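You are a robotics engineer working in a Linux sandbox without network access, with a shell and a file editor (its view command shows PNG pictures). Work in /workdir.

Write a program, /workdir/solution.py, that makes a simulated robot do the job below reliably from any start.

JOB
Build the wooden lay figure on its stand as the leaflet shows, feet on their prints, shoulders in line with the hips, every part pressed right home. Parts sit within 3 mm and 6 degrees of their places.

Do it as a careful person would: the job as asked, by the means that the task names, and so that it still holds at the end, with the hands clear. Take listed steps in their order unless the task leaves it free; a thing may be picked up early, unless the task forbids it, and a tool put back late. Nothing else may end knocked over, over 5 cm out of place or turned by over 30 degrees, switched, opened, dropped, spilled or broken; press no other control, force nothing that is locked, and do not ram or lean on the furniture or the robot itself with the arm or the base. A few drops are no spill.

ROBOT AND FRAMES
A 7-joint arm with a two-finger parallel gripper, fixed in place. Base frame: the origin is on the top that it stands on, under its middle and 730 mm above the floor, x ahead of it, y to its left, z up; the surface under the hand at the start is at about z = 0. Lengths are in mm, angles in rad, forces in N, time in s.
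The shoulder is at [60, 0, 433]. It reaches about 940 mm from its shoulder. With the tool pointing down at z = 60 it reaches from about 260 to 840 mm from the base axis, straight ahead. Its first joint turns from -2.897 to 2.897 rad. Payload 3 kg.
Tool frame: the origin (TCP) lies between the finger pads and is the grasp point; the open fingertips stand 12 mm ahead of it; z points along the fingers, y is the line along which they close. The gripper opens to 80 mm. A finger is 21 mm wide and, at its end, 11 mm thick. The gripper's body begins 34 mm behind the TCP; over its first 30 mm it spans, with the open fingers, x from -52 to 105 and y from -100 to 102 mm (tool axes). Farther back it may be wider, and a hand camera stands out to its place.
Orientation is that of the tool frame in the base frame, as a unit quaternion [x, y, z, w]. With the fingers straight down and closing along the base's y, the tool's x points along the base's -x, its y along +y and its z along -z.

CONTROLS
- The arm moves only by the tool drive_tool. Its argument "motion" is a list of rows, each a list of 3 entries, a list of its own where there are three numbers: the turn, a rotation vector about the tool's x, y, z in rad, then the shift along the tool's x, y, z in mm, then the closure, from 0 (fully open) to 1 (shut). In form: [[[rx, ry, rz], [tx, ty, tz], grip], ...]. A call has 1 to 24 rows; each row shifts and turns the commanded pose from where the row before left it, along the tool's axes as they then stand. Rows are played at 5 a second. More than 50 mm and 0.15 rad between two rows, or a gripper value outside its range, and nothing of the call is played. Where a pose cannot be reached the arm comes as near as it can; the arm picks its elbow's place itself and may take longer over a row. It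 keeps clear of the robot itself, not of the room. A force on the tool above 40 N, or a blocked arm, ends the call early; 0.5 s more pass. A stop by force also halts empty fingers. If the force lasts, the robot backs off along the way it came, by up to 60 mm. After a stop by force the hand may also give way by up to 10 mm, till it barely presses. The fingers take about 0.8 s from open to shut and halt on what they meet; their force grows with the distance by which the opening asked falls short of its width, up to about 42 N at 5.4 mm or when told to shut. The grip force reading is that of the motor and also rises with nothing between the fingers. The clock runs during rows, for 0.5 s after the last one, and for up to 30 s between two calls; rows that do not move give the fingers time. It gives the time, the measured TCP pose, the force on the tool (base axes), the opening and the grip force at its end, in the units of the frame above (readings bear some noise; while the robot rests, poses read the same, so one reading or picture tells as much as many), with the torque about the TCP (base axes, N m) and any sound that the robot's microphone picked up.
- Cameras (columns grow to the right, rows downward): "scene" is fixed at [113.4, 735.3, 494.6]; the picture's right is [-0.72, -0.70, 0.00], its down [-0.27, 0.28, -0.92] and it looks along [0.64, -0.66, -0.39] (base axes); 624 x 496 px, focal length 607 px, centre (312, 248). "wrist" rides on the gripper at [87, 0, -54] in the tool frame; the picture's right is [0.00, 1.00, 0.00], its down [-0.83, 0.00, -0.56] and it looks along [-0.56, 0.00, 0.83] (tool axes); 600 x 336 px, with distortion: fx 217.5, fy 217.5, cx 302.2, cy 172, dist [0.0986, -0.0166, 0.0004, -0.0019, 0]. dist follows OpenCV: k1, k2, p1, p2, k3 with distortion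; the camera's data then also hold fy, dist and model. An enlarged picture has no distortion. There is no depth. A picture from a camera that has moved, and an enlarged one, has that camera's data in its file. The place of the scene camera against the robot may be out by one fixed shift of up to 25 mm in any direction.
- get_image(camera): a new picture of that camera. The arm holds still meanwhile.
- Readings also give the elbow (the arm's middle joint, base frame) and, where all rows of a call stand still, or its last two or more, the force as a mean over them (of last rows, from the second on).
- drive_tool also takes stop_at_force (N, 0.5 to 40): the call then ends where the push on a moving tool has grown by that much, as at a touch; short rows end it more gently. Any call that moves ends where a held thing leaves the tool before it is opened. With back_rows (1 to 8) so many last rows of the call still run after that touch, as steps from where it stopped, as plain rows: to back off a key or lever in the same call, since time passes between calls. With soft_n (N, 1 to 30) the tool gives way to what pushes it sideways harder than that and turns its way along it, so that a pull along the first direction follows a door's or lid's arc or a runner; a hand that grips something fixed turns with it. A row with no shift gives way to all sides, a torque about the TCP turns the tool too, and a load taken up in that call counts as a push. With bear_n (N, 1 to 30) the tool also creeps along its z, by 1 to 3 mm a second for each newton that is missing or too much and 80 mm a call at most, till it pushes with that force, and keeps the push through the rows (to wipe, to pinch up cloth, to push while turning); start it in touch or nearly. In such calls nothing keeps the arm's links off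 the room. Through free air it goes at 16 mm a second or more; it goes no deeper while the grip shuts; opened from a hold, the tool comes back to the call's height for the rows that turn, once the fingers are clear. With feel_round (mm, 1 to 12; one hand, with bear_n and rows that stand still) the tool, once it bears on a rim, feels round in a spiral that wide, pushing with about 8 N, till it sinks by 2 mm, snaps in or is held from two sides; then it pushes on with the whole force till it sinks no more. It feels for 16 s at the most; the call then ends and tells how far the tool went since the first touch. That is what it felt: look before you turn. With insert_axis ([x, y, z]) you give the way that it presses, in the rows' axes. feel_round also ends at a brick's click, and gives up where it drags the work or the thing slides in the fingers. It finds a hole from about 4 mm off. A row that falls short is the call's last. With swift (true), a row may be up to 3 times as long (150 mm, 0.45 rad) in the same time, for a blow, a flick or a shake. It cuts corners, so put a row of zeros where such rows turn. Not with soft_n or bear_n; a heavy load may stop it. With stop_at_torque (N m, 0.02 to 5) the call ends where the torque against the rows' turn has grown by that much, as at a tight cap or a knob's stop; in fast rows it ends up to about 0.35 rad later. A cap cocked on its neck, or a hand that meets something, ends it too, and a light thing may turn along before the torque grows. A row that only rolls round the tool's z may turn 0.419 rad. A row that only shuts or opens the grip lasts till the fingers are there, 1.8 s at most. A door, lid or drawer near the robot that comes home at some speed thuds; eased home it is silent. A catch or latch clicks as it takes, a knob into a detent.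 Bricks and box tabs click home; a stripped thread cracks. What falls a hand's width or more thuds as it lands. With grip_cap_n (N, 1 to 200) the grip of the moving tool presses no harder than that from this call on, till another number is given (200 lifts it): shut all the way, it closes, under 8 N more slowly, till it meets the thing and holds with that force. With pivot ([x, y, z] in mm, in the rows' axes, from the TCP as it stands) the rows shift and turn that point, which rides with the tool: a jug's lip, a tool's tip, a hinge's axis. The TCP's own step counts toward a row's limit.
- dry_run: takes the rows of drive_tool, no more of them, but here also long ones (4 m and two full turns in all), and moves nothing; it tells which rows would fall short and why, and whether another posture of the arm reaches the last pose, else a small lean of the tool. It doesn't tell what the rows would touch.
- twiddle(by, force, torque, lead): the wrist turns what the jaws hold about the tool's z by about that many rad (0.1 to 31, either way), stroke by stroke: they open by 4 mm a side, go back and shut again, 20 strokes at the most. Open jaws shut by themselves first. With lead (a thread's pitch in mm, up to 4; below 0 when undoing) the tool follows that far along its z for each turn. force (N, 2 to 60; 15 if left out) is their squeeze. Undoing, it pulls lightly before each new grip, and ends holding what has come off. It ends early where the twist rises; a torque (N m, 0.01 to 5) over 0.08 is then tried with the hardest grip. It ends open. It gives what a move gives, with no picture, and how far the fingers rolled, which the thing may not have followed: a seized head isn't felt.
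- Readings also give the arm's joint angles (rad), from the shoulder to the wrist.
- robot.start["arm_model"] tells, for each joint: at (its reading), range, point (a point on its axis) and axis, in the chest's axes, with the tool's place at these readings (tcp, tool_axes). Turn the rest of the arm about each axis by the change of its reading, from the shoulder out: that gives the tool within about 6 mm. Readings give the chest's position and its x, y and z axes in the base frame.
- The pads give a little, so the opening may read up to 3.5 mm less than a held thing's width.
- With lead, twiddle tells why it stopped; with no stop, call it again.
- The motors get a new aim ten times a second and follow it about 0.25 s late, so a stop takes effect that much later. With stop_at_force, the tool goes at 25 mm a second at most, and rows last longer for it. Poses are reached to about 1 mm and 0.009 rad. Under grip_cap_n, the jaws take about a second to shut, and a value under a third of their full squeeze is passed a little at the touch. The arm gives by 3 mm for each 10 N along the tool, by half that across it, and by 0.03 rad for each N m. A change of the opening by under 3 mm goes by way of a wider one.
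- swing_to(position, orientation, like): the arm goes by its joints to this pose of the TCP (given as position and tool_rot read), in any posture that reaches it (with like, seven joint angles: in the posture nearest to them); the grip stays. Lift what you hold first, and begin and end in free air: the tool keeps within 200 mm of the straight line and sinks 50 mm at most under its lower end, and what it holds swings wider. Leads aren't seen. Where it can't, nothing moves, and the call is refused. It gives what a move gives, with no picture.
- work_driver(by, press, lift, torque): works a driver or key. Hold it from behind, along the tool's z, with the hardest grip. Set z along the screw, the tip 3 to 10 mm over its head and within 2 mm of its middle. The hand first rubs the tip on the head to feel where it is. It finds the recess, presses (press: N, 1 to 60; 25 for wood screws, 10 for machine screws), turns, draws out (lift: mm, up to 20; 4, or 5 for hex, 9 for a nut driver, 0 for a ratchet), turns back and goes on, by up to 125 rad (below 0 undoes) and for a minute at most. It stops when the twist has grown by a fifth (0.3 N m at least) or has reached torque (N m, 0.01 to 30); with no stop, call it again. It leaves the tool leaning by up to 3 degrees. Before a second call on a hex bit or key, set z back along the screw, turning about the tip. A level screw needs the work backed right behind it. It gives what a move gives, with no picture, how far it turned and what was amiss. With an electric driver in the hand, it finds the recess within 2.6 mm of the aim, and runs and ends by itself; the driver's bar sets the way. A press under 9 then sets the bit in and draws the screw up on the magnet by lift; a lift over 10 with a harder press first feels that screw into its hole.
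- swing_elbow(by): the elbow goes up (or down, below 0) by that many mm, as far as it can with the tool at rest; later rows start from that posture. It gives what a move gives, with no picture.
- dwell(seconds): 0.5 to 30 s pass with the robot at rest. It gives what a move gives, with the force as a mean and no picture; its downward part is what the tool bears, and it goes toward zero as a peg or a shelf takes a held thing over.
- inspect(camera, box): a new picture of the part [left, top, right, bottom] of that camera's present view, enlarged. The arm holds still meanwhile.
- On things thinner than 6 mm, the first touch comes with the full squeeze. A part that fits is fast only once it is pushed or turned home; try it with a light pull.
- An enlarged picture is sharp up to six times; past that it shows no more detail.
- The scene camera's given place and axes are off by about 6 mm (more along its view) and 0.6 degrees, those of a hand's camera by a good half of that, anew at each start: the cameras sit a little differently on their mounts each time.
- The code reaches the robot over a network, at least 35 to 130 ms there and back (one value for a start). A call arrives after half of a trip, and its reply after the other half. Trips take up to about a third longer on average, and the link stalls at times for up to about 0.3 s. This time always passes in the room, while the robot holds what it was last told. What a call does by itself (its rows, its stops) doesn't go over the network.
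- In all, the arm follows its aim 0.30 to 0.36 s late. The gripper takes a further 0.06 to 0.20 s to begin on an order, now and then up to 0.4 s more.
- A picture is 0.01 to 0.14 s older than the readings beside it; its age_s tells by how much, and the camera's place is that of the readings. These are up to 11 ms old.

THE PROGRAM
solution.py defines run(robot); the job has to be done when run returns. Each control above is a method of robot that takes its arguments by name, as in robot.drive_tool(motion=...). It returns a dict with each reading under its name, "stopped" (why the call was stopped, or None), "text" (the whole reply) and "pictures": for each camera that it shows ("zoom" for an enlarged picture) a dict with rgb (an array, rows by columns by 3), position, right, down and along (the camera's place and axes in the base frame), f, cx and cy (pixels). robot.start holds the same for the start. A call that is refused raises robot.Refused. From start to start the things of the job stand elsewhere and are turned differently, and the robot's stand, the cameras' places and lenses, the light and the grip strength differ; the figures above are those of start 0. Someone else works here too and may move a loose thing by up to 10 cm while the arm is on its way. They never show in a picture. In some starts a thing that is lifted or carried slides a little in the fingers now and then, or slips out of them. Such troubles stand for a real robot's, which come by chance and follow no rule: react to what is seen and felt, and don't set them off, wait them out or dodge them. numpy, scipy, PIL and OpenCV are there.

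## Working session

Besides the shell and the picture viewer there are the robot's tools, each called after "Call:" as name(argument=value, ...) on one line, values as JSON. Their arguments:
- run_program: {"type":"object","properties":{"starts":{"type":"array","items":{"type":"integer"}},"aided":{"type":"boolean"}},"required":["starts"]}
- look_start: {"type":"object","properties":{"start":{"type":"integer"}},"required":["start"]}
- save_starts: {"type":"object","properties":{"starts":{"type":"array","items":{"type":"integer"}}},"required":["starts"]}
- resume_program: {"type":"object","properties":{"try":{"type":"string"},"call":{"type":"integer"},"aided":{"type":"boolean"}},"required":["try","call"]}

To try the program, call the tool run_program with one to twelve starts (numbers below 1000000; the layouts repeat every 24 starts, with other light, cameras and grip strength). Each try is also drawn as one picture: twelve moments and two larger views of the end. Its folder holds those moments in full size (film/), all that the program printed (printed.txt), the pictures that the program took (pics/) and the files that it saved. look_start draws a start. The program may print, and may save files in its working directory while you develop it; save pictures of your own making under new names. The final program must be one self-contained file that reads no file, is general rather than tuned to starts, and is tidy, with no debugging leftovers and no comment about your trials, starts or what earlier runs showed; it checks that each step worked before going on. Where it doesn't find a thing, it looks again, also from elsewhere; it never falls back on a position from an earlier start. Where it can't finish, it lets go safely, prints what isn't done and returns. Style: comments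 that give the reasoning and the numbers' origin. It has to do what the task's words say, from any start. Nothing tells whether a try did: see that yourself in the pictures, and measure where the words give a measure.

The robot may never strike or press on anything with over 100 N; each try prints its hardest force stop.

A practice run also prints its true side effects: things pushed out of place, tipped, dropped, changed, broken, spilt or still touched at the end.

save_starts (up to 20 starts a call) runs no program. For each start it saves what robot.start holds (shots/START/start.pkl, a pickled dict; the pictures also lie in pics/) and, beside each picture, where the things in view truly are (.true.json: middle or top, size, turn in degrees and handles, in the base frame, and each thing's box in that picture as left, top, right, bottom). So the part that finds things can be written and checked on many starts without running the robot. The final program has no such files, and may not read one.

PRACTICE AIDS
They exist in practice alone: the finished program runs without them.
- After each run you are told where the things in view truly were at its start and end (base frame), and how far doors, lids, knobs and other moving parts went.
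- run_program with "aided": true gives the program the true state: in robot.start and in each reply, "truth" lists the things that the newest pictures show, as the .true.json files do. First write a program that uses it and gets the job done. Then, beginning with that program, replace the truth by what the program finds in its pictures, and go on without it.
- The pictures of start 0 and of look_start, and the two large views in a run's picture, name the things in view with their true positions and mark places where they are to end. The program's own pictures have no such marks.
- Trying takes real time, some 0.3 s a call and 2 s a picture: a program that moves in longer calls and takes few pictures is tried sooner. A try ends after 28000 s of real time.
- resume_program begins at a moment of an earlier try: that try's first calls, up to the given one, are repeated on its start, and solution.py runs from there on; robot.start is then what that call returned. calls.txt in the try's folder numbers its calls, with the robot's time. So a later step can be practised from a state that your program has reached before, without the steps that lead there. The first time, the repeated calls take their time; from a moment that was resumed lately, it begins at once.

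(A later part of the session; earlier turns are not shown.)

```bash
cd /workdir && cat src/c_fit.py src/d_robot.py
```

```text
# ---------------------------------------------------------------------------
# Fitting shapes to the edges in pictures.
# ---------------------------------------------------------------------------
class View:
    """A picture without distortion, with the camera's pose and the robot's state at that moment."""

    def __init__(self, name, picture, eye, tool, opening, links=()):
        self.name, self.eye, self.tool, self.opening, self.links = name, eye, tool, opening, links
        self.rgb = np.asarray(picture["rgb"], np.uint8)
        self.f = picture["f"]
        self.middle = np.array([picture["cx"], picture["cy"]]) - 0.5  # pixel centres at whole numbers
        self.size = np.array(self.rgb.shape[1::-1])

    @cached_property
    def smooth(self):
        return cv2.GaussianBlur(self.rgb.astype(np.float32), (0, 0), 0.7)

    def project(self, points):
        local = apply(inv(self.eye), points)
        return self.f * local[..., :2] / np.maximum(local[..., 2:], 1) + self.middle

    def shows(self, pixels, border=0):
        return ((pixels >= border) & (pixels <= self.size - 1 - border)).all(-1)

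    def grain(self, point):
        """The size of a pixel at the point, in mm."""
        return apply(inv(self.eye), point)[2] / self.f

    def rays(self, pixels):
        flat = (np.asarray(pixels) - self.middle) / self.f
        return np.concatenate([flat, np.ones_like(flat[..., :1])], -1) @ self.eye[:3, :3].T

    def on_level(self, pixels, z):
        rays = self.rays(pixels)
        return self.eye[:3, 3] + rays * (z - self.eye[2, 3]) / np.minimum(rays[..., 2:], -1e-3)

    def draw(self, shape, where, stuffs=(LIGHT, DARK, STEEL), mask=None):
        """The shape's silhouette as a mask."""
        mask = np.zeros(self.rgb.shape[:2], np.uint8) if mask is None else mask
        blocks = [b for b, stuff in shape.blocks if stuff in stuffs]
        if blocks:
            pixels = np.clip(self.project(apply(where, np.concatenate(blocks))), -3e4, 3e4)
            for corners in np.split((pixels * 8).astype(np.int32), np.cumsum([len(b) for b in blocks])[:-1]):
                cv2.fillConvexPoly(mask, cv2.convexHull(corners), 1, shift=3)
        return mask

    def edges_across(self, pixels, normals, reach, stuff):
        """The four best edges on a line of +-reach pixels through each point: (offsets, strengths 0..1)."""
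        along = np.arange(-reach - 2, reach + 3)
        sideways = normals[:, ::-1] * [1, -1]
        colours = 0
        for aside in (-1.5, 0, 1.5):
            at = (pixels + aside * sideways)[:, None] + along[:, None] * normals[:, None]
            colours = colours + cv2.remap(self.smooth, at.astype(np.float32), None, cv2.INTER_LINEAR,
                                          borderMode=cv2.BORDER_REPLICATE) / 3
        light, warmth = colours.mean(2), colours[..., 0] - colours[..., 2]
        level = ndimage.uniform_filter1d(light, 9, axis=1)[:, 1:-1] + 25
        fall = warmth[:, :-2] - warmth[:, 2:]
        # Wood is warmer than nearly all that lies behind it, so a rise in warmth counts for less there.
        fall = np.where((stuff <= DARK)[:, None] & (fall < 0), 0.5 * fall, fall)
        slope = np.hypot(light[:, :-2] - light[:, 2:], 1.2 * fall) / level
        before, here, after = slope[:, :-2], slope[:, 1:-1], slope[:, 2:]
        peaks = np.where((here >= before) & (here > after), here, 0)
        best = np.argsort(-peaks, 1)[:, :4]
        before, here, after, peak = (np.take_along_axis(v, best, 1) for v in (before, here, after, peaks))
        between = np.clip(0.5 * (before - after) / np.minimum(before - 2 * here + after, -1e-9), -0.5, 0.5)
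        # A contrast of 8 % counts half: about that of the mat's grid lines; the parts' outlines have 30 % or more.
        return best - reach + between, peak ** 2 / (peak ** 2 + 0.08 ** 2) * np.sqrt(peak / (
            peak.max(1, keepdims=True) + 1e-9))


class Body:
    """A shape with a pose in the base frame or, when held, in the tool frame.

    `doubt` says how far the pose may be off: three shifts and three turns, in the axes `about`.
    """

    def __init__(self, shape, where, doubt=(5, 5, 5, 0.2, 0.2, 0.2), held=False, about=np.eye(4)):
        self.shape, self.pose, self.held = shape, where.copy(), held
        self.doubt, self.about, self.expected = np.array(doubt, float), about, where.copy()
        self.support, self.spread, self.seen = 0.0, self.doubt, 0

    def place_in(self, view):
        return view.tool @ self.pose if self.held else self.pose


def hidden(view, points, blockers):
    """Which points lie behind one of the blockers, each a shape with its pose."""
    eye, result = view.eye[:3, 3], np.zeros(len(points), bool)
    sight = unit(points - eye)
    for shape, place in blockers:
        if norm(np.cross(sight, apply(place, shape.centre) - eye)).min(initial=1e9) < shape.radius:
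            back = inv(place)
            result |= shape.hides(apply(back, eye), apply(back, points))
    return result


def outline_in(view, body, blockers, most=140):
    """The body's visible edge points: own coordinates, pixels, outward normals, weights and stuff."""
    where = body.place_in(view)
    own_eye = apply(inv(where), view.eye[:3, 3])
    k, lengths, rim = body.shape.outline(own_eye)
    points = apply(where, body.shape.points[k])
    pixels = view.project(points)
    run = np.cumsum(lengths * view.shows(pixels, 3))
    keep = np.unique(np.searchsorted(run, np.arange(0.5, most if run[-1] else 0) * run[-1] / most))  # evenly spread
    keep = keep[~body.shape.hides(own_eye, body.shape.points[k[keep]]) & ~hidden(view, points[keep], blockers)]
    k, rim, points, pixels = k[keep], rim[keep], points[keep], pixels[keep]
    tangents = unit(view.project(points + 0.1 * body.shape.tangents[k] @ where[:3, :3].T) - pixels)
    normals = tangents[:, ::-1] * [1, -1]
    outward = view.project(points + 0.1 * (body.shape.left[k] + body.shape.right[k]) @ where[:3, :3].T) - pixels
    normals *= np.where((normals * outward).sum(1) < 0, -1, 1)[:, None]
    stuff = np.where(rim, body.shape.stuff[k], MARK)
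    return body.shape.points[k], pixels, normals, np.where(rim, 1.0, 0.35), stuff


def fit(bodies, views, searches, others=(), cameras=None):
    """Move the bodies till their outlines lie on edges in all the views.

    `searches` gives, round by round, how many mm to look to either side. `others` only hide things.
    `cameras` maps a camera's name to the doubt in its own pose; the corrections found are returned.
    """
    cameras = cameras or {}
    names, first_view = list(cameras), 6 * (len(bodies) + len(cameras))
    fixes = {name: np.eye(4) for name in names}
    # Each view may also be displaced by the noise of the pose readings, about 0.1 mm.
    doubts = np.concatenate([b.doubt for b in bodies] + [cameras[n] for n in names] + [[0.12] * 2 * len(views)])
    prior = np.diag(1 / doubts ** 2)
    for search in searches:
        rows, offsets, strengths, weights, owners, grain = [], [], [], [], [], []
        for v, view in enumerate(views):
            hand = hand_blockers(view)
            for b, body in enumerate(bodies):
                blockers = hand + [(o.shape, o.place_in(view)) for o in [*bodies, *others] if o is not body]
                own, pixels, normals, weight, stuff = outline_in(view, body, blockers)
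                if len(own) < 5:
                    continue
                to_camera = inv(view.eye) @ body.place_in(view)
                x = apply(to_camera, own)
                mm = x[:, 2].mean() / view.f  # mm per pixel
                offset, strength = view.edges_across(pixels, normals, int(np.clip(search / mm, 2, 40)) + 1, stuff)
                push = np.c_[normals, -(normals * x[:, :2]).sum(1) / x[:, 2]] * (view.f * mm / x[:, 2:])
                row = np.zeros((len(own), len(doubts)))
                own_push = push @ (to_camera @ body.about)[:3, :3]
                row[:, 6 * b:6 * b + 6] = np.c_[own_push, np.cross(apply(inv(body.about), own), own_push)]
                if view.name in cameras:
                    c = 6 * (len(bodies) + names.index(view.name))
                    row[:, c:c + 6] = -np.c_[push, np.cross(x, push)]
                if not (body.held and view.name == "wrist"):
                    row[:, first_view + 2 * v:first_view + 2 * v + 2] = normals
                rows.append(row), offsets.append(offset * mm), strengths.append(strength), weights.append(weight)
                owners.append(np.full(len(own), b)), grain.append(np.full(len(own), np.hypot(0.12, 0.7 * mm)))
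        if not rows:
            break
        rows, offsets, strengths, weights, owners, grain = map(
            np.concatenate, (rows, offsets, strengths, weights, owners, grain))
        so_far = np.concatenate([unstep(inv(b.expected @ b.about) @ b.pose @ b.about) for b in bodies]
                                + [unstep(fixes[n]) for n in names] + [np.zeros(2 * len(views))])
        change = np.zeros(len(doubts))
        # Every edge near a point pulls on it; the window narrows so that the consistent ones win.
        for width in np.geomspace(0.6 * search, 0.15 * search, 8):
            width = np.maximum(width, grain)
            near = strengths * np.exp(-0.5 * ((offsets - (rows @ change)[:, None]) / width[:, None]) ** 2)
            total = near.sum(1) + 1e-9
            # Neighbouring points err together: about four of them tell as much as one.
            pull = weights * total / (total + 0.25) / (4 * width ** 2)
            info = rows.T @ (rows * pull[:, None]) + prior
            change = np.linalg.solve(info, rows.T @ (pull * (near * offsets).sum(1) / total) - prior @ so_far)
        miss = (offsets - (rows @ change)[:, None]) / (1.6 * grain[:, None])
        agree = (strengths * np.exp(-0.5 * miss ** 2)).max(1)
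        spread = np.sqrt(np.diag(np.linalg.inv(info)))
        for b, body in enumerate(bodies):
            body.pose = body.pose @ body.about @ step(change[6 * b:6 * b + 6]) @ inv(body.about)
            mine = weights * (owners == b)
            body.seen, body.spread = mine.sum(), spread[6 * b:6 * b + 6]
            body.support = (mine * agree).sum() / (mine.sum() + 5)
        for n, name in enumerate(names):
            fix = step(change[6 * (len(bodies) + n):][:6])
            fixes[name] = fixes[name] @ fix
            for view in views:
                if view.name == name:
                    view.eye = view.eye @ fix
    return fixes


# ---------------------------------------------------------------------------
# The robot: its kinematics, its moves and its cameras.
# ---------------------------------------------------------------------------
DOWN = pose(np.diag([-1.0, 1.0, -1.0]))  # fingers down, closing along y
FULLY_OPEN = 80.0
GIVE = 0.35  # mm for each N, of the arm and the figure together
TOUCH = 8.0  # N: well above the readings' noise, and too little to shift the mat
CRAMPED = 0.1  # rad: any nearer to the end of a joint's range, a swing picks another posture than the one asked for


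class Trouble(Exception):
    """A step did not work out; whoever catches this has to look again."""


class Kinematics:
    """The arm model of robot.start, for many postures at once."""

    def __init__(self, start):
        model, chest = start["arm_model"], pose(np.transpose(start["chest axes"]), start["chest position"])
        self.zero = np.array(model["at"])
        # The model is good to about 6 mm, so a little of each end of a joint's range is left unused.
        self.low, self.high = (np.array(model["range"]) + [0.05, -0.05]).T
        self.points = apply(chest, model["point"])
        self.axes = unit(np.array(model["axis"]) @ chest[:3, :3].T)
        self.crosses = np.cross(np.eye(3), self.axes[:, None])
        self.tool = chest @ pose(np.transpose(model["tool_axes"]), model["tcp"])

    def forward(self, q):
        """For each posture: the tool's pose, a point on each joint's axis, and those axes."""
        moved, points, axes = np.tile(np.eye(4), (len(q), 1, 1)), [], []
        for point, axis, cross, angle in zip(self.points, self.axes, self.crosses, (q - self.zero).T[..., None, None]):
            rot = moved[:, :3, :3]
            points.append(rot @ point + moved[:, :3, 3])
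            axes.append(rot @ axis)
            moved[:, :3, :3] = rot @ (np.eye(3) + np.sin(angle) * cross + (1 - np.cos(angle)) * (cross @ cross))
            moved[:, :3, 3] = points[-1] - moved[:, :3, :3] @ point
        return moved @ self.tool, np.stack(points, 1), np.stack(axes, 1)

    def leeway(self, q):
        """How far each posture is from the end of a joint's range."""
        return np.minimum(q - self.low, self.high - q).min(-1)

    def links(self, q):
        """For each posture, the middles of the balls that make up the forearm and the wrist."""
        _, points, axes = self.forward(q)
        elbow, wrist, last = points[:, [3, 4, 6]].swapaxes(0, 1)
        last = last + axes[:, 6] * ((wrist - last) * axes[:, 6]).sum(1, keepdims=True)
        balls = [wrist + share * (elbow - wrist) for share in (0, 0.15, 0.3, 0.45, 0.6, 0.8, 1)]
        balls += [b + side * 65 * axes[:, 5] for b in balls[:3] for side in (-1, 1)] + [(wrist + last) / 2, last]
        return np.stack(balls, 1)

    def guess(self, goals, twist):
        """Elbow up and facing the wrist, the last joint taking up the tool's heading."""
        wrist = goals[:, :3, 3] - 200 * goals[:, :3, 2] - self.points[0]
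        facing = np.arctan2(wrist[:, 1], wrist[:, 0])
        roll = facing - np.arctan2(goals[:, 1, 0] + goals[:, 0, 1], goals[:, 0, 0] - goals[:, 1, 1]) + np.pi - twist
        middle = (self.low[6] + self.high[6]) / 2
        q = np.tile([0, 0.4, 0, 1.9, 0, 0.9, 0], (len(goals), 1)) + np.outer(twist != 0, [0, 0, 0, 0.8, 0, -0.7, 0])
        q[:, 0], q[:, 4], q[:, 6] = facing, twist, (roll - middle + np.pi) % (2 * np.pi) - np.pi + middle
        return q

    def solve(self, goals, seed=None, twist=0.0):
        """Postures for the tool poses, and the strain of each: 0 is easy, 1 is awkward, inf is out of reach.

        They lie near the `seed` posture or, without one, have the forearm rolled by about `twist`.
        """
        goals = np.reshape(goals, (-1, 4, 4))
        twist = np.broadcast_to(twist, len(goals))
        q = self.guess(goals, twist) if seed is None else np.tile(seed, (len(goals), 1))
        for round_ in range(32):
            tools, points, axes = self.forward(q)
            # Lengths are counted in units of 300 mm, about a link, to weigh as much as angles.
            miss = np.c_[(goals - tools)[:, :3, 3] / 300, rotvec(goals[:, :3, :3] @ tools[:, :3, :3].swapaxes(1, 2))]
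            rates = np.concatenate([np.cross(axes, tools[:, None, :3, 3] - points) / 300, axes], 2)
            agility = rates.swapaxes(1, 2) @ rates
            if seed is not None and abs(miss).max() < 1e-4:
                break
            urge = (rates @ miss[..., None])[..., 0]
            rates = rates * ~((q <= self.low) & (urge < 0) | (q >= self.high) & (urge > 0))[..., None]
            # The spare joint keeps the elbow up and the forearm as asked; the last rounds only close the gap.
            wish = np.zeros_like(q)
            if seed is None and round_ < 20:
                wish[:, 2], wish[:, 4] = -0.3 * q[:, 2] * (twist == 0), 0.1 * (twist - q[:, 4])
            rest = miss - (wish[:, None] @ rates)[:, 0]
            damped = rates.swapaxes(1, 2) @ rates + 1e-3 * np.eye(6)
            change = wish + (rates @ np.linalg.solve(damped, rest[..., None]))[..., 0]
            q = np.clip(q + change * np.minimum(1, 0.35 / (abs(change).max(1, keepdims=True) + 1e-9)),
                        self.low, self.high)
        agility = np.sqrt(np.maximum(np.linalg.eigvalsh(agility)[:, 0], 0))
        strain = np.clip(1 - agility / 0.3, 0, 1) + 0.7 * np.clip(1 - self.leeway(q) / 0.3, 0, 1) + 0.3 * abs(q[:, 2])
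        return q, np.where((norm(miss) < 0.003) & (agility > 0.06), strain, np.inf)


def camera_pose(picture):
    u, _, v = np.linalg.svd(np.c_[picture["right"], picture["down"], picture["along"]])
    return pose(u @ v, picture["position"])


class Robot:
    """The controls, with the latest readings and what is known of the cameras' true places."""

    def __init__(self, controls):
        self.controls, self.lenses = controls, controls.start["pictures"]
        self.kinematics = Kinematics(controls.start)
        self.closure, self.latched = 0.0, 0  # the latter counts the joints' snaps, less their pops
        self.read(controls.start)
        self.given_mount = inv(self.tool) @ camera_pose(self.lenses["wrist"])
        self.mount = self.given_mount
        self.scene_eye = camera_pose(self.lenses["scene"])

    def read(self, reply):
        self.tool = pose(Rotation.from_quat(reply["tool_rot"]).as_matrix(), reply["position"])
        self.q, self.opening = np.array(reply["joint angles"]), reply["grip_width"]
        self.force, self.stopped = np.array(reply["force"]), reply["stopped"]
        self.listen(reply)

    def listen(self, reply):
        sounds = " ".join(line for line in reply["text"].splitlines() if line.startswith("heard"))
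        self.latched += sounds.count("snap") - sounds.count("pop")

    def rows_to(self, goal, pace):
        """Rows for a straight move of at most `pace` mm a row. They count from the measured pose."""
        way, spin = (goal - self.tool)[:3, 3], rotvec(inv(self.tool) @ goal)
        count = int(max(norm(way) / pace, norm(spin) / 0.1)) + 1
        return [[(spin / count).tolist(), (way / count @ (self.tool @ turn(spin * i / count))[:3, :3]).tolist(),
                 self.closure] for i in range(count)]

    def play(self, rows, **options):
        """Play the rows; True if they ran to their end."""
        for first in range(0, len(rows), 24):
            self.read(self.controls.drive_tool(motion=rows[first:first + 24], **options))
            if self.stopped:
                return False
        return True

    def pause(self, count=1):
        return [[[0, 0, 0], [0, 0, 0], self.closure]] * count

    def drive(self, goal, pace=20.0, **options):
        return self.play(self.rows_to(goal, pace) + self.pause(), **options)

    def feel_to(self, goal, pace=5.0):
        """A straight move among things, which stops at a touch."""
        if not self.drive(goal, pace, stop_at_force=TOUCH):
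            raise Trouble(f"a move was stopped ({self.stopped})")

    def settle(self, goal, point, within=0.35):
        """A move ends up to 1 mm off. The readings show that, so shift by what a point of the tool still lacks."""
        for _ in range(4):
            left = apply(goal, point) - apply(self.tool, point)
            if norm(left) < within:
                break
            self.feel_to(shift(*left) @ self.tool)

    def bear(self, push):
        """One step toward a downward push of that many N, giving way to what pushes from the side."""
        way = GIVE * self.force * [0.4, 0.4, 1] - [0, 0, GIVE * push]
        self.drive(shift(*np.maximum(way, -2.2)) @ self.tool, 1.2)

    def open_to(self, width):
        closure = float(np.clip(1 - width / FULLY_OPEN, 0, 1))
        if closure != self.closure:
            self.closure = closure
            self.play(self.pause(3))

    def swing(self, goal, q, origin=None):
        origin = self.q if origin is None else origin
        try:
            self.read(self.controls.swing_to(position=goal[:3, 3].tolist(), like=q.tolist(),
                                             orientation=Rotation.from_matrix(goal[:3, :3]).as_quat().tolist()))
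        except self.controls.Refused as refusal:
            if abs(q - origin).max() > 0.3:  # a long arc strays too far from its chord, but its halves don't
                self.swing_joints((origin + q) / 2, origin)
                self.swing(goal, q, (origin + q) / 2)
            elif self.drive(goal) and norm((goal - self.tool)[:3, 3]) > 5:  # a short one is as good as straight
                raise Trouble(f"the arm refused a swing ({refusal})") from refusal
        if self.stopped:
            raise Trouble(f"a swing was stopped ({self.stopped})")

    def swing_joints(self, q, origin=None):
        self.swing(self.kinematics.forward(q[None])[0][0], q, origin)

    def glide(self, q):
        """Go the way of a swing, but at 100 mm a second, so that a part that slips out isn't flung away."""
        postures = np.linspace(self.q, q, 400)
        tools = self.kinematics.forward(postures)[0]
        steps = inv(tools[:-1]) @ tools[1:]
        run = np.cumsum(np.maximum(norm(steps[:, :3, 3]) / 20, norm(rotvec(steps)) / 0.1))
        marks = np.r_[0, np.searchsorted(run, np.arange(1, run[-1])), len(run)]
        for first in range(0, len(marks) - 1, 16):
            leg = marks[first:first + 17]
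            rows = [[rotvec(m).tolist(), m[:3, 3].tolist(), self.closure] for m in inv(tools[leg[:-1]]) @ tools[leg[1:]]]
            if not self.play(rows):
                raise Trouble(f"a carry was stopped ({self.stopped})")
            planned = postures[leg[-1]]  # in rows the arm picks its elbow's place itself
            if abs(self.q - planned).max() > 0.2 and self.kinematics.leeway(planned) > CRAMPED:
                self.swing_joints(planned)

    def eye(self, camera):
        return self.tool @ self.mount if camera == "wrist" else self.scene_eye

    def look(self, point=None, half=0.0, camera="wrist"):
        """A picture of `half` mm above and below a point or, without one, of all that the camera sees."""
        lens = self.lenses[camera]
        size = np.array(np.shape(lens["rgb"])[1::-1])
        middle, extent = size / 2, size / 2
        if point is not None:
            local = apply(inv(self.eye(camera)), point)
            flat = local[:2] / max(local[2], 1)
            k1, k2 = lens.get("dist", (0, 0))[:2]
            spread = min(flat @ flat, 2.5)  # that of the wrist picture's corners
            middle = lens["f"] * flat * (1 + k1 * spread + k2 * spread ** 2) + [lens["cx"], lens["cy"]]
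            extent = extent * np.clip(half * lens["f"] / max(local[2], 1) / extent[1], 1 / 6, 1)
            middle = np.clip(middle, extent, size - extent)
        corners = np.round(np.r_[middle - extent, middle + extent]).astype(int).tolist()
        reply = self.controls.inspect(camera=camera, box=corners)
        self.listen(reply)
        picture = reply["pictures"]["zoom"]
        if camera == "wrist":
            # The camera's axes come with more digits than the tool's.
            self.tool = pose((camera_pose(picture) @ inv(self.given_mount))[:3, :3], self.tool[:3, 3])
        return View(camera, picture, self.eye(camera), self.tool, self.opening, self.kinematics.links(self.q[None])[0])
```

```bash
cd /workdir && cat src/h_world.py
```

```text
# ---------------------------------------------------------------------------
# What stands where, and how to go and look.
# ---------------------------------------------------------------------------
SCENE_SLACK = {"scene": (1.0, 1.0, 1.0, 1e-3, 1e-3, 1e-3)}  # how far the two cameras may disagree


@cache
def figure_shape(built):
    lofts = [(apply(np.frombuffer(place).reshape(4, 4), rings), stuff)
             for kind, place in built for rings, stuff in SHAPES[kind].lofts]
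    return Shape(PRINTS.lofts + DISC.lofts + lofts)


class World:
    def __init__(self, robot):
        self.robot, self.chance = robot, np.random.default_rng(0)
        self.bench = self.stand = self.leaflet = self.held = None
        self.table = np.array([MAT_LOW - 400, MAT_HIGH + 40.0])  # in the bench's frame, till its edges are seen
        self.built = []    # (kind, home on the stand) of the parts that are on the figure
        self.amiss = None  # (part, home) for one of them that isn't quite home
        self.loose, self.strays, self.scene_aligned = None, [], False
        self.shunned = []  # tool poses at which something went wrong
        # Big things are sampled more coarsely and get a margin for that. From its columns the robot keeps 20 mm.
        self.margins = {DISC: 1.0, RACK: 1.0, PLATE: 3.0, COLUMNS: 19.0, LEAFLET: 7.0}

    def fixtures(self):
        """All but the loose parts, as bodies."""
        return self.surroundings() + [Body(shape, self.stand, FIXED) for shape in (DISC, PRINTS)] + [
            Part(kind, self.stand @ home) for kind, home in self.built]

    def surroundings(self):
        things = ((RACK, self.bench), (PLATE, np.eye(4)), (COLUMNS, np.eye(4)), (LEAFLET, self.leaflet))
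        return [Body(shape, where, FIXED) for shape, where in things if where is not None]

    def in_hand(self):
        return [self.held] if self.held else []

    def floor(self, points):
        """The level of the disc, the mat or the table under points in the bench's frame."""
        on_disc = norm((points - apply(inv(self.bench), self.stand[:3, 3]))[..., :2]) < 57
        return np.where(on_disc, 0, np.where(on_mat(points), MAT_LEVEL, TABLE_LEVEL))

    def space(self, without=()):
        bodies = [b for b in self.fixtures() + (self.loose or []) if b not in without]
        clouds = [(apply(b.pose, b.shape.skin), self.margins.get(b.shape, 0.0)) for b in bodies]
        clouds += [(apply(self.bench, np.r_[MAT_RIM, STUDS.skin]), -1.0)] + [(points, 2.0) for points in self.strays]
        if self.leaflet is None:  # it may stand anywhere behind the mat
            wall = apply(LEAFLET_LEAN, grid(np.arange(-500, 501, 12), [0], np.arange(0, 310, 12)))
            clouds.append((apply(self.bench, wall + [0, MAT_LOW[1] - 5, TABLE_LEVEL]), 7.0))
        if self.loose is None:  # so may the parts, up to the height of the arms on their rack
            lid = grid(np.arange(-420, 421, 14), np.arange(-260, 261, 14), [RACK_TOP[2, 3] + 10])
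            clouds.append((apply(self.bench, lid), 7.0))
        # The room is unknown beyond the leaflet's back and the table's far end: keep out of there.
        heights = np.arange(0, 600, 20)
        fence = np.r_[grid(np.arange(-500, 501, 20), [MAT_LOW[1] - 270], heights),
                      grid([MAT_HIGH[0] + 170], np.arange(-420, 301, 20), heights)]
        return Space(self.robot.kinematics, self.bench, clouds + [(apply(self.bench, fence), 10.0)])

    def load(self):
        return None if self.held is None else apply(self.held.pose, self.held.shape.sparse_skin)

    def step_clear(self, space, first=None):
        """Move straight out into the open, unless the hand is there already."""
        robot = self.robot
        if not space.in_the_open(robot.tool, robot.opening, self.load(), slack=4):
            out = space.way_out(robot.tool, robot.q, robot.opening, self.load(), first)
            robot.feel_to(out[0] if out else shift(*(40 * unit(EZ - robot.tool[:3, 2]))) @ robot.tool, 10)

    def travel(self, space, goal, q):
        robot = self.robot
        self.step_clear(space)
        stops = space.route(robot.q, q, robot.opening, self.load())
        if stops is None:
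            raise Trouble("there is no clear way for the arm")
        for stop in stops:
            if self.held or robot.kinematics.leeway(stop) < CRAMPED:
                robot.glide(stop)
            elif stop is not stops[-1]:
                robot.swing_joints(stop)
        if robot.kinematics.leeway(q) < CRAMPED:
            robot.feel_to(goal)
        else:
            robot.swing(goal, q)

    def viewpoints(self, space, targets, distance, blockers):
        """Random clear poses that aim the wrist camera at a target: (pose, posture, cost, targets in sight)."""
        robot, count = self.robot, 320
        aims = targets[self.chance.integers(len(targets), size=count)]
        # Far out the tool has to lean outward, and close in toward the base, to be within reach.
        outward = np.cross(unit(aims * [1, 1, 0]), EZ) * np.interp(norm(aims[:, :2]), [200, 400, 700, 900],
                                                                   [-0.4, 0, 0, 0.5])[:, None]
        lean = outward + self.chance.normal(0, [0.25, 0.25, 0], (count, 3))
        tools = turn(lean) @ turn(np.outer(self.chance.uniform(0, 2 * np.pi, count), EZ)) @ DOWN
        sights = unit(self.chance.uniform([-0.4, -0.45, 1], [0.4, 0.25, 1], (count, 3)))  # above the fingers
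        reach = apply(robot.mount, sights * distance * self.chance.uniform(0.9, 1.25, (count, 1)))
        tools[:, :3, 3] = aims - (tools[:, :3, :3] @ reach[..., None])[..., 0]
        postures, strain = robot.kinematics.solve(tools)
        easy, found = np.isfinite(strain) & (robot.kinematics.leeway(postures) > CRAMPED), []
        for k in np.flatnonzero(easy & (space.link_gaps(postures) > ROOMY + 5)):
            if not space.in_the_open(tools[k], robot.opening, self.load(), slack=-3):
                continue
            view = View("wrist", robot.lenses["wrist"], tools[k] @ robot.mount, tools[k], robot.opening)
            seen = view.shows(view.project(targets), 12)
            held = [(part.shape, part.place_in(view)) for part in self.in_hand()]
            seen[seen] = ~hidden(view, targets[seen], hand_blockers(view) + held + blockers)
            found.append((tools[k], postures[k], strain[k] + norm(lean[k]), seen))
        return found

    def look_round(self, targets, distance, count, half=None, on_table=True, calibrating=False):
        """Pictures of the targets from `count` places, chosen to tell the most about where they are."""
        robot, space = self.robot, self.space()
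        self.step_clear(space)
        blockers = [(b.shape, b.pose) for b in self.fixtures() + (self.loose or [])]
        options = []
        for tool, q, cost, seen in self.viewpoints(space, targets, distance, blockers):
            eye = tool @ robot.mount
            rays = targets - eye[:3, 3]
            if on_table:  # against the wooden floor a part hardly shows
                worth = seen * np.where(self.over_table(eye[:3, 3], rays), 1, 0.15)
            else:
                worth = seen * 1.0
            # How the picture of each target moves with the target, and with the camera on its mount.
            across = (np.eye(3) - unit(rays)[:, None] * unit(rays)[..., None]) * (
                worth * distance / norm(rays))[:, None, None]
            if calibrating:
                turning = np.cross(rays[:, None], eye[:3, :3].T).swapaxes(1, 2) / distance
                across = np.concatenate([across, across @ eye[:3, :3], across @ turning], 2)
            options.append((tool, q, cost, across.swapaxes(1, 2) @ across))
        chosen, known = [], 0.02 * np.eye(9 if calibrating else 3)
        for _ in range(min(count, len(options))):
            visited = [robot.q] + [option[1] for option in chosen]
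            gains = [np.linalg.slogdet(known + info)[1].mean() - 0.1 * cost - 0.03 * abs(q - visited).max(1).min()
                     for _, q, cost, info in options]
            chosen.append(options.pop(int(np.argmax(gains))))
            known = known + chosen[-1][3]
        views = []
        while chosen:
            tool, q, _, _ = chosen.pop(int(np.argmin([abs(option[1] - robot.q).sum() for option in chosen])))
            try:
                self.travel(space, tool, q)
            except Trouble:
                if robot.stopped:
                    raise
                continue  # the other pictures will have to do
            views.append(robot.look(None if half is None else targets.mean(0), half))
        if not views:
            raise Trouble("there is no place to look from")
        return views

    def over_table(self, eye, rays):
        """Which rays end on the table."""
        ends = eye + rays * (self.bench[2, 3] + TABLE_LEVEL - eye[2]) / np.minimum(rays[..., 2:], -1e-3)
        local = apply(inv(self.bench), ends)[..., :2]
        return ((local > self.table[0]) & (local < self.table[1])).all(-1)

    def figure(self, doubt, count=None):
        """The stand and the first `count` of the parts built on it, as one body."""
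        built = tuple((kind, home.tobytes()) for kind, home in self.built[:count])
        return Body(figure_shape(built), self.stand, doubt)

    def find_stand(self):
        """Look for the stand from where the hand is; failing that, from higher up and facing other ways."""
        robot = self.robot
        for roll in (None, None, -0.8, -2.4, 0.8, -3.3, 1.8):
            if roll is not None:
                robot.swing_joints(np.r_[robot.q[:6], roll])
            middle = spot_stand(robot.look(), robot.tool[:3, 3], 650)
            if middle is not None:
                views = [robot.look(middle, 75)]
                disc = best_fit(DISC, [shift(*middle)], views, (12, 6, 3), FLAT)
                stand = best_fit(PRINTS, [shift(*disc.pose[:3, 3]) @ turn(a * EZ) for a in circle(18)], views,
                                 (4, 2, 1), (2, 2, *FLAT[2:]))
                if stand.support > 0.45:
                    self.bench = self.stand = stand.pose
                    return
            if robot.tool[2, 3] < 400:
                robot.drive(shift(0, 0, 420 - robot.tool[2, 3]) @ robot.tool, 40)
        raise Trouble("the stand is nowhere to be seen")

    def calibrate_wrist(self):
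        """Find the camera's true place on the hand from pictures of the stand's prints."""
        views = self.look_round(self.bench[None, :3, 3] + [0, 0, 10], 205, 6, half=55, calibrating=True)
        stand = self.figure((8, 8, 2, 0.003, 0.003, 0.05))
        first = fit([stand], views, (9, 5), cameras={"wrist": (4, 4, 4, 0.01, 0.01, 0.01)})["wrist"]
        stand.shape = PRINTS
        second = fit([stand], views, (3, 1.5, 0.8, 0.5), cameras={"wrist": (3, 3, 3, 0.01, 0.01, 0.01)})["wrist"]
        if stand.support < 0.55:
            raise Trouble("the stand's prints don't fit the pictures")
        self.robot.mount = self.robot.mount @ first @ second
        self.bench = self.stand = levelled(stand.pose)

    def find_leaflet(self):
        wall = apply(LEAFLET_LEAN, grid(np.arange(-320, 321, 80), [0], [50, 220])) + [0, MAT_LOW[1] - 45, TABLE_LEVEL]
        self.leaflet = find_leaflet(self.look_round(apply(self.bench, wall), 380, 3, on_table=False), self.bench)

    def wanted(self):
        """The kinds of the parts that should be lying about."""
        kinds = [kind for kind, homes in STEPS for _ in homes]
        for kind in [kind for kind, _ in self.built] + [part.kind for part in self.in_hand()]:
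            kinds.remove(kind)
        return kinds

    def survey(self):
        """Find all the loose parts: from all round, then from nearby where in doubt."""
        for reach in (45, 160):  # how far beyond the mat to search
            low, high = np.maximum(MAT_LOW - reach, self.table[0]), np.minimum(MAT_HIGH + reach, self.table[1])
            targets = apply(self.bench, grid(*map(np.arange, low, high, (40, 40)), [TABLE_LEVEL + 20]))
            covered = [b.shape.inside(apply(inv(b.pose), targets), 5) for b in self.fixtures()]
            views = self.look_round(targets[~np.any(covered, 0)], 280, 10)
            self.check_bench(views)
            self.table = table_edges(views, self.bench)
            if self.built:
                views += self.review()
            region = np.r_[low - 60, TABLE_LEVEL - 3], np.r_[high + 60, RACK_TOP[2, 3]]
            self.identify(views, region)
            doubts = [part.middle() for part in self.loose if not part.sure]
            if len(self.loose) < len(self.wanted()):
                doubts += [points.mean(0) for points in self.strays[:4]]
            for point in doubts:
                views += self.look_round(point[None], 200, 3, half=60)
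            if doubts:
                self.identify(views, region)
            if len(self.loose) == len(self.wanted()):
                return

    def identify(self, views, region):
        (kind, homes), wanted = self.due(), self.wanted()
        expected = [part for part in self.loose or [] if part.sure and part.kind != "arm"]
        expected += [Part("arm", self.bench @ slot) for slot in RACK_SLOTS]
        expected += [Part(kind, self.stand @ home @ shift(0, 0, 2)) for home in homes]  # it may have fallen onto its pin
        self.loose, self.strays = Finder(views, self).find(wanted, [p for p in expected if p.kind in wanted], *region)
        for part, home in itertools.product(list(self.loose), homes):
            if part.kind == kind and self.is_on(part, home):
                self.loose.remove(part)
                self.built.append((kind, home))
                self.amiss = part, home

    def is_on(self, part, home):
        """Whether at least 3 mm of the pin or peg is in its hole."""
        local = inv(self.stand @ home) @ part.pose
        return norm(local[:2, 3]) < 3 and -3 < local[2, 3] < entered(part.kind) and local[2, 2] > 0.95

    def check_bench(self, views):
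        """The bench and the stand are loose too: measure them anew, and search for the stand if it has gone."""
        others = self.surroundings() + self.in_hand()
        figure = self.figure(FLAT)
        fit([figure], views, (8, 4, 2), others)
        for view in views:
            middle = spot_stand(view, self.stand[:3, 3], 130) if figure.support < 0.55 else None
            if middle is not None:
                starts = [shift(*middle[:2], self.stand[2, 3]) @ turn(a * EZ) @ turn(heading(self.stand) * EZ)
                          for a in np.linspace(-1.3, 1.3, 7)]
                figure = best_fit(figure.shape, [figure.pose] + starts, nearest_views(views, middle, 5),
                                  (10, 5, 3, 2), FLAT, others)
        if figure.support < 0.35:
            raise Trouble("the stand isn't to be seen")
        carried = figure.pose @ inv(self.stand) @ self.bench
        bench = best_fit(Shape(MAT.lofts + RACK.lofts, gap=2), [self.bench, carried], views, (10, 5, 2.5), FLAT)
        self.stand = levelled(figure.pose)
        if bench.support > 0.45:
            self.bench = levelled(bench.pose)

    def review(self):
        """Look the whole figure over and judge each of its parts. Returns the wrist camera's views."""
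        top = max(home[2, 3] + HEIGHT.get(kind, 0) for kind, home in self.built)
        targets = apply(self.stand, np.concatenate([ring(35, 35, z, 6) for z in np.linspace(10, top, 4)]))
        views = self.look_round(targets, 200 + top / 4, 3, half=top / 2 + 45, on_table=False)
        heights = np.arange(35, top + 35, 90) if self.scene_aligned else []
        sides = [self.robot.look(apply(self.stand, z * EZ), 58, "scene") for z in heights]
        self.judge(views + sides, 0)
        if self.amiss:  # make sure from nearer, before handling the figure again
            part, home = self.amiss
            near = self.look_round(part.middle() + ring(30, 30, 0, 6), 190, 3, part.shape.radius + 25, on_table=False)
            self.judge(views + sides + near, 0)
            if self.amiss and self.amiss[1] is not home:
                self.amiss = None
        return views

    def judge(self, views, first):
        """Fit the built parts from the `first` on, each by itself. Strike off those that are gone; note one amiss."""
        base, entries = self.figure((1.5, 1.5, 0.7, 0.002, 0.002, 0.01), first), self.built[first:]
        parts = [Part(kind, self.stand @ home, (1.5, 1.5, 3, 0.02, 0.02, 0.1 if kind in LOOKALIKES else 1e-4))
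                 for kind, home in entries]
        fit([base] + parts, views, (5, 2.5, 1.5, 1), self.surroundings() + self.loose + self.in_hand(), SCENE_SLACK)
        self.built, self.amiss = self.built[:first], None
        for part, (kind, home) in zip(parts, entries):
            # A part that is hard to make out must still be there if it bears one that is plain to see.
            bears = kind != "arm" and any(other.support > 0.5 and place[2, 3] > home[2, 3] and abs(place - home)[0, 3] < 20
                                          for other, (_, place) in zip(parts, entries))
            if part.support > 0.35 or part.seen < 25 or bears:
                self.built.append((kind, home))
                off = unstep(inv(base.pose @ home) @ part.pose)
                # Three quarters of the job's 3 mm and 6 degrees; the rest is left for the measurement's error.
                if not self.amiss and part.support > 0.45 and (norm(off[:3]) > 2.25 or norm(off[3:]) > np.radians(4.5)):
                    self.amiss = part, home
        return parts, base

    def align_scene(self):
        """Find the scene camera's true place from the things that the wrist camera has measured."""
        robot = self.robot
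        views = [robot.look(camera="scene"), robot.look(self.stand[:3, 3], 170, "scene")]
        things = [self.figure(FIXED), Body(MAT, self.bench, FIXED), Body(RACK, self.bench, FIXED)]
        things += [Part(part.kind, part.pose, (0.4, 0.4, 0.4, 1e-5, 1e-5, 1e-5)) for part in self.loose if part.sure]
        slide = slide_onto(views[1], things, 55)  # 25 mm, 6 mm more and 0.6 degrees, the last two taken twice
        for view in views:
            view.eye = shift(*-slide) @ view.eye
        fit(things, views, (9, 6, 4, 2.5, 1.5), cameras={"scene": (25, 25, 25, 0.015, 0.015, 0.015)})
        self.scene_aligned = np.median([thing.support for thing in things if thing.seen > 20] or [0]) > 0.45
        if self.scene_aligned:
            robot.scene_eye = views[0].eye

    def close_views(self, point, half):
        """Enlarged pictures from where the hand is, and from the side if the scene camera can be trusted."""
        cameras = ["wrist", "scene"] if self.scene_aligned else ["wrist"]
        return [self.robot.look(point, half, camera) for camera in cameras]

    def check_parts(self):
        """Someone may have moved a part: its outline then frames the bare mat."""
        view = self.robot.look()
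        wood = evidence(view, self)
        for part in self.loose:
            inside = wood[view.draw(part.shape, part.pose, (LIGHT, DARK)) > 0]
            if inside.sum() < -0.4 * len(inside) - 15:
                raise Trouble(f"a {part.kind} is no longer where it was")

    def refit(self, part):
        """A resting part, measured again from close by."""
        seen = Part(part.kind, part.pose, (3, 3, 0.5, 0.03, 0.03, 0.1))
        others = self.fixtures() + [other for other in self.loose if other is not part]
        fit([seen], [self.robot.look(part.middle(), part.shape.radius + 15)], (3, 1.5, 0.8), others)
        if seen.support < 0.4 or not seen.like(part, 3.5):
            raise Trouble(f"the {part.kind} isn't as it was seen")
        return seen

    def due(self):
        """The kind of part that the leaflet asks for next, and its free places."""
        for kind, homes in STEPS:
            free = [home for home in homes if not any(home is taken for _, taken in self.built)]
            if free:
                return kind, free
        return None, []
```

```bash
cd /workdir && cat src/e_space.py src/f_find.py
```

```text
# ---------------------------------------------------------------------------
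# Keeping clear of things.
# ---------------------------------------------------------------------------
FAR = 30.0   # clearances are not told apart beyond this
ROOMY = 14.0  # enough for a swing, which may stray some mm from the posture asked for
TIGHT = 2.5  # the least for a straight move: a part's place and the hand's are each good to about 1 mm
LINK = 66.0  # the radius of the arm's links, with half the spacing of the points that they are checked against
LEVERS = np.array([900, 900, 500, 600, 330, 330, 130])  # mm that the hand moves at most for a radian of each joint
CRUISE = TABLE_LEVEL + 100  # swings pass over the tallest loose part (82 mm), in case one has been moved


def box_gaps(x, y, z, boxes):
    """The distance of each point from the nearest of the boxes; 0 inside."""
    squares = 0
    for along, (low, high) in zip((x, y, z), boxes.T.astype(np.float32)):
        squares = squares + np.maximum(np.maximum(low[:, None] - along, along - high[:, None]), 0) ** 2
    return np.sqrt(squares.min(0))


def gaps_to_hand(x, y, z, opening):
    """For points in the tool frame."""
    gaps = np.minimum(box_gaps(x, abs(y) - np.float32(opening / 2), z, FINGER_BOXES), box_gaps(x, y, z, BULK_BOXES))
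    for (_, middle, back), radius in zip(BULK_CENTRES.tolist(), BULK_RADII.tolist()):
        gaps = np.minimum(gaps, np.sqrt(x * x + (y - middle) ** 2 + (z - back) ** 2) - radius)
    return gaps


@cache
def hand_corners(opening):
    """The hand's outermost points, and how far it reaches round each."""
    finger = FINGER_BOXES + [0, opening / 2, 0]
    corners = np.concatenate([grid(*corners.T) for corners in (*finger, *finger * [1, -1, 1], *BULK_BOXES)])
    return np.r_[corners, BULK_CENTRES], np.r_[np.zeros(len(corners)), BULK_RADII]


def on_mat(points, margin=0.0):
    """For points in the bench's frame."""
    within = (points[..., :2] > MAT_LOW - margin) & (points[..., :2] < MAT_HIGH + margin)
    return within[..., 0] & within[..., 1]


class Space:
    """What the robot has to keep clear of: the table, the mat and clouds of points, each with a margin."""

    def __init__(self, kinematics, bench, clouds):
        self.kinematics, self.to_bench = kinematics, inv(bench)
        points = np.concatenate([points for points, _ in clouds])
        self.columns = np.ascontiguousarray(points.T, np.float32)
        self.margins = np.concatenate([np.full(len(points), margin) for points, margin in clouds])
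        self.tree = cKDTree(points)

    def plus(self, points):
        """The same with one more obstacle for the hand, too small to matter to the arm."""
        more = copy(self)
        more.columns = np.hstack([self.columns, np.float32(points.T)])
        more.margins = np.r_[self.margins, np.zeros(len(points))]
        return more

    def height(self, points):
        local = apply(self.to_bench, points)
        return local[..., 2] - np.where(on_mat(local, 1), MAT_LEVEL, TABLE_LEVEL)

    def hand_gap(self, tool, opening):
        back = inv(tool).astype(np.float32)
        x, y, z = back[:3, :3] @ self.columns + back[:3, 3:]
        # All of the hand lies within 120 mm of the tool's axis, and near the fingertips within 70 mm.
        girth = np.where(z < 0, np.float32(120 + FAR), np.float32(70 + FAR))
        near = np.flatnonzero((z < 13 + FAR) & (x * x + y * y < girth * girth))
        gaps = gaps_to_hand(x[near], y[near], z[near], opening) - self.margins[near]
        corners, radii = hand_corners(opening)
        # Brushing the table does no harm, so it may come nearer than other things.
        return min(gaps.min(initial=FAR), (self.height(apply(tool, corners)) - radii).min() + 1.5)

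    def load_gap(self, tool, load):
        """`load` is the skin of a held part in the tool frame."""
        points = apply(tool, load)
        gaps, k = self.tree.query(points, distance_upper_bound=FAR)
        return min((gaps - self.margins[np.minimum(k, len(self.margins) - 1)]).min(), self.height(points).min(), FAR)

    def link_gaps(self, q):
        """The room round the forearm and the wrist, which are taken as balls of LINK mm."""
        (_, points, axes), balls = self.kinematics.forward(q), self.kinematics.links(q)
        shoulder, wrist, last = points[:, 1], balls[:, 0], balls[:, -1]
        gaps, k = self.tree.query(balls, eps=0.03, distance_upper_bound=LINK + 2 * FAR)
        gaps = np.minimum(gaps - np.r_[self.margins, 0][k], self.height(balls)).min(1) - LINK
        # The robot won't fold its wrist nearer than this to its shoulder, a bar of 170 mm along the second axis.
        for point, least in ((wrist, 150), (wrist + 91 * axes[:, 5], 136), (last - 30 * axes[:, 6], 119)):
            along = np.clip(((point - shoulder) * axes[:, 1]).sum(1, keepdims=True), -85, 85)
            gaps = np.minimum(gaps, norm(point - shoulder - along * axes[:, 1]) - least)
        return np.minimum(gaps, FAR)

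    def gap(self, tool, opening, load=None):
        return min(self.hand_gap(tool, opening), FAR if load is None else self.load_gap(tool, load))

    def in_the_open(self, tool, opening, load=None, slack=0.0):
        lowest = min((apply(self.to_bench @ tool, points)[:, 2] - radii).min()
                     for points, radii in [hand_corners(opening)] + ([] if load is None else [(load, 0)]))
        return lowest > CRUISE - slack and self.gap(tool, opening, load) > ROOMY + 2 - slack

    def way_out(self, tool, q, opening, load=None, first=None):
        """The end (pose, posture) of a straight move from a tight place into the open, or None."""
        back = -tool[:3, 2]
        ways = [back, EZ, back + EZ] + [np.r_[np.cos(a), np.sin(a), up] for up in (3.5, 1.7, 0.7) for a in circle(8)]
        least = min(self.gap(tool, opening, load) - 0.5, 4)
        for way in unit(np.array(ways if first is None else [first] + ways)):
            distance = 3
            while distance < 240:
                end = shift(*way * distance) @ tool
                gap = self.gap(end, opening, load)
                if gap < least:
                    break
                if distance > 25 and gap > ROOMY and self.in_the_open(end, opening, load):
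                    postures, strain = self.kinematics.solve([shift(*way * distance / 2) @ tool, end], q)
                    if (np.isfinite(strain).all() and abs(postures - q).max() < 0.9
                            and (self.link_gaps(postures) > [4, ROOMY]).all()):
                        return end, postures[1]
                    break
                distance += np.clip(gap - least, min(distance, 7), 15)
        return None

    def can_swing(self, a, b, opening, load, ends, rooms):
        """The arm keeps to the way less well between its ends, so there it needs more room than it has at those."""
        postures = np.linspace(a, b, int(abs(b - a) @ LEVERS / 12) + 2)  # checked every 12 mm
        least = np.minimum((rooms + 0.08 * abs(postures[:, None] - ends) @ LEVERS).min(1), FAR - 2)
        if (self.link_gaps(postures) < np.minimum(least, rooms.min())).any():
            return False
        tools = self.kinematics.forward(postures)[0]
        if tools[:, 2, 3].min() < tools[[0, -1], 2, 3].min() - 15:
            return False  # it would sag toward the parts
        order = np.argsort(np.arange(len(tools)) % 5, kind="stable")  # a coarse pass first finds most faults
        return all(self.gap(tools[k], opening, load) >= least[k] for k in order)

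    def route(self, start, end, opening, load=None):
        """Postures to swing through from one to another, as low as is clear; None if there is no way."""
        ends = np.array([start, end])
        tools = self.kinematics.forward(ends)[0]
        rooms = np.min([[self.gap(tool, opening, load) for tool in tools], self.link_gaps(ends), [ROOMY] * 2], 0) - 2
        known = {}

        def clear(a, b):
            key = a.tobytes() + b.tobytes()
            if key not in known:
                known[key] = self.can_swing(a, b, opening, load, ends, rooms)
            return known[key]

        def lifted(k, level):
            goal = shift(0, 0, max(level - tools[k, 2, 3], 0)) @ tools[k]
            change = self.kinematics.solve(goal, ends[k])[0][0] - ends[k]  # the nearest posture will do,
            return ends[k] + change / max(1, abs(change[[0, 2]]).max() / 0.4)  # but not one with the elbow flung out

        if clear(start, end):
            return [end]
        levels = np.arange(tools[:, 2, 3].min() + 45, 520, 45)
        for level in levels:
            up, over = lifted(0, level), lifted(1, level)
            for stops in ([up], [over], [up, over]):
                if all(map(clear, [start] + stops, stops + [end])):
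                    return stops + [end]
        # Beside or under something: try detours through postures near the two ends, and high between them.
        chance = np.random.default_rng(0)
        firsts, lasts = [], []
        for _ in range(40):
            for found, home in ((firsts, start), (lasts, end)):
                q = home + chance.normal([0, -0.25, 0, 0, 0, 0, 0], [0.3, 0.25, 0.1, 0.35, 0.3, 0.3, 0.5])
                q = np.clip(q, self.kinematics.low + CRAMPED, self.kinematics.high - CRAMPED)
                if clear(home, q):
                    found.append(q)
            for a, b in [(a, b) for a in firsts[-4:] for b in lasts[-4:]]:
                high = (a + b) / 2 - [0, 0.3, 0, 0.2, 0, 0, 0]
                for stops in ([a, b], [a, high, b]):
                    if all(map(clear, stops, stops[1:])):
                        return stops + [end]
        return None


# ---------------------------------------------------------------------------
# Finding things in pictures, without knowing where they are.
# ---------------------------------------------------------------------------
FLAT = (8, 8, 0.05, 0.002, 0.002, 0.2)  # the doubt in the pose of a thing that stands on a known level
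FIXED = (0.01, 0.01, 0.01, 1e-5, 1e-5, 1e-5)


def warmth(view):
    """log(red / blue): hardly changed by shade. The table is about 0.45 above the mat, wood 0.7 or more."""
    return np.log((view.smooth[..., 0] + 8) / (view.smooth[..., 2] + 8))


def sample(view, image, points):
    """The image's values where the points show, NaN where they don't."""
    pixels = view.project(points)
    column, row = np.moveaxis(np.clip(np.round(pixels), 0, view.size - 1).astype(int), -1, 0)
    return np.where(view.shows(pixels), image[row, column], np.nan)


def ring(a, b, z, count=16):
    return np.c_[a * np.cos(circle(count)), b * np.sin(circle(count)), np.full(count, z)]


def nearest_views(views, point, count):
    usable = [v for v in views if v.shows(v.project(point), 5) and not hidden(v, point[None], hand_blockers(v))]
    return sorted(usable, key=lambda view: view.grain(point))[:count]


def best_fit(shape, starts, views, searches, doubt, others=(), **options):
    """Fit from each of the starting poses and keep the best."""
    bodies = [Body(shape, start, doubt, **options) for start in starts]
    for body in bodies:
        fit([body], views, searches, others)
    return max(bodies, key=lambda body: body.support)


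def spot_stand(view, around, span):
    """The middle of a warm disc of the stand's size with the cool mat all round it, or None."""
    places = grid(np.arange(-span, span, 7.0) + around[0], np.arange(-span, span, 7.0) + around[1], [-TABLE_LEVEL])
    image = warmth(view)
    # Quartiles, since parts or a finger may cover some of either ring.
    inside = np.percentile(sample(view, image, places[:, None] + ring(48, 48, 0)), 25, axis=1)
    outside = np.percentile(sample(view, image, places[:, None] + ring(82, 82, MAT_LEVEL)), 70, axis=1)
    rise = np.nan_to_num(inside - outside)
    likely = np.flatnonzero(rise > 0.45)
    if not len(likely):
        return None
    best = places[likely[np.argmax((rise - outside)[likely])]]  # the leaflet's discs have warmer surroundings
    return places[likely][norm(places[likely] - best) < 30].mean(0)


def slide_onto(view, bodies, span):
    """The shift across the view, of up to `span` mm, that lays the most of the bodies' outlines on edges."""
    outlines = [outline_in(view, body, hand_blockers(view))[1:3] for body in bodies]
    pixels, normals = map(np.concatenate, zip(*outlines))
    grain = view.grain(bodies[0].pose[:3, 3])
    # In red, both kinds of wood stand out from the mat. The blur lets outlines count that are 2 mm off.
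    red = cv2.GaussianBlur(np.log(view.smooth[..., 0] + 20), (0, 0), 1.5 / grain)
    slopes = np.dstack(np.gradient(red)[::-1]) / grain
    shifts = grid(*[np.arange(-span, span, 1.5)] * 2)
    at = cv2.remap(slopes, np.float32(pixels + shifts[:, None] / grain), None, cv2.INTER_NEAREST)
    return view.eye[:3, :2] @ shifts[np.argmax(np.tanh(abs((at * normals).sum(2)) / 0.08).sum(1))]


def find_leaflet(views, bench):
    """The leaflet's pose, behind the mat where its two dark drawings fit best, or None."""
    x, y, yaw = grid(np.arange(-280, 281, 8), MAT_LOW[1] - np.arange(0, 140, 7), np.arange(-0.3, 0.31, 0.04)).T
    places = bench @ turn(np.outer(yaw, EZ))
    places[:, :3, 3] = apply(bench, np.c_[x, y, np.full(len(x), TABLE_LEVEL)])
    total = 0
    for middle_x, middle_z, a, b in DRAWINGS:
        on_board = LEAFLET_LEAN @ shift(middle_x, 0, middle_z) @ swing(EZ, EY)
        rings = apply(on_board, np.r_[ring(a - 7, b - 7, 0, 10), ring(a + 7, b + 7, 0, 10)])
        points = rings @ places[:, :3, :3].swapaxes(1, 2) + places[:, None, :3, 3]
        for view in views:
            light = sample(view, np.log(view.smooth.mean(2) + 8), points)
            total = total + np.clip(np.nan_to_num(light[:, 10:] - light[:, :10]), -0.5, 0.5).mean(1)
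    board = best_fit(LEAFLET, [places[np.argmax(total)]], views, (10, 5, 3), FLAT)
    return board.pose if board.support > 0.35 else None
```

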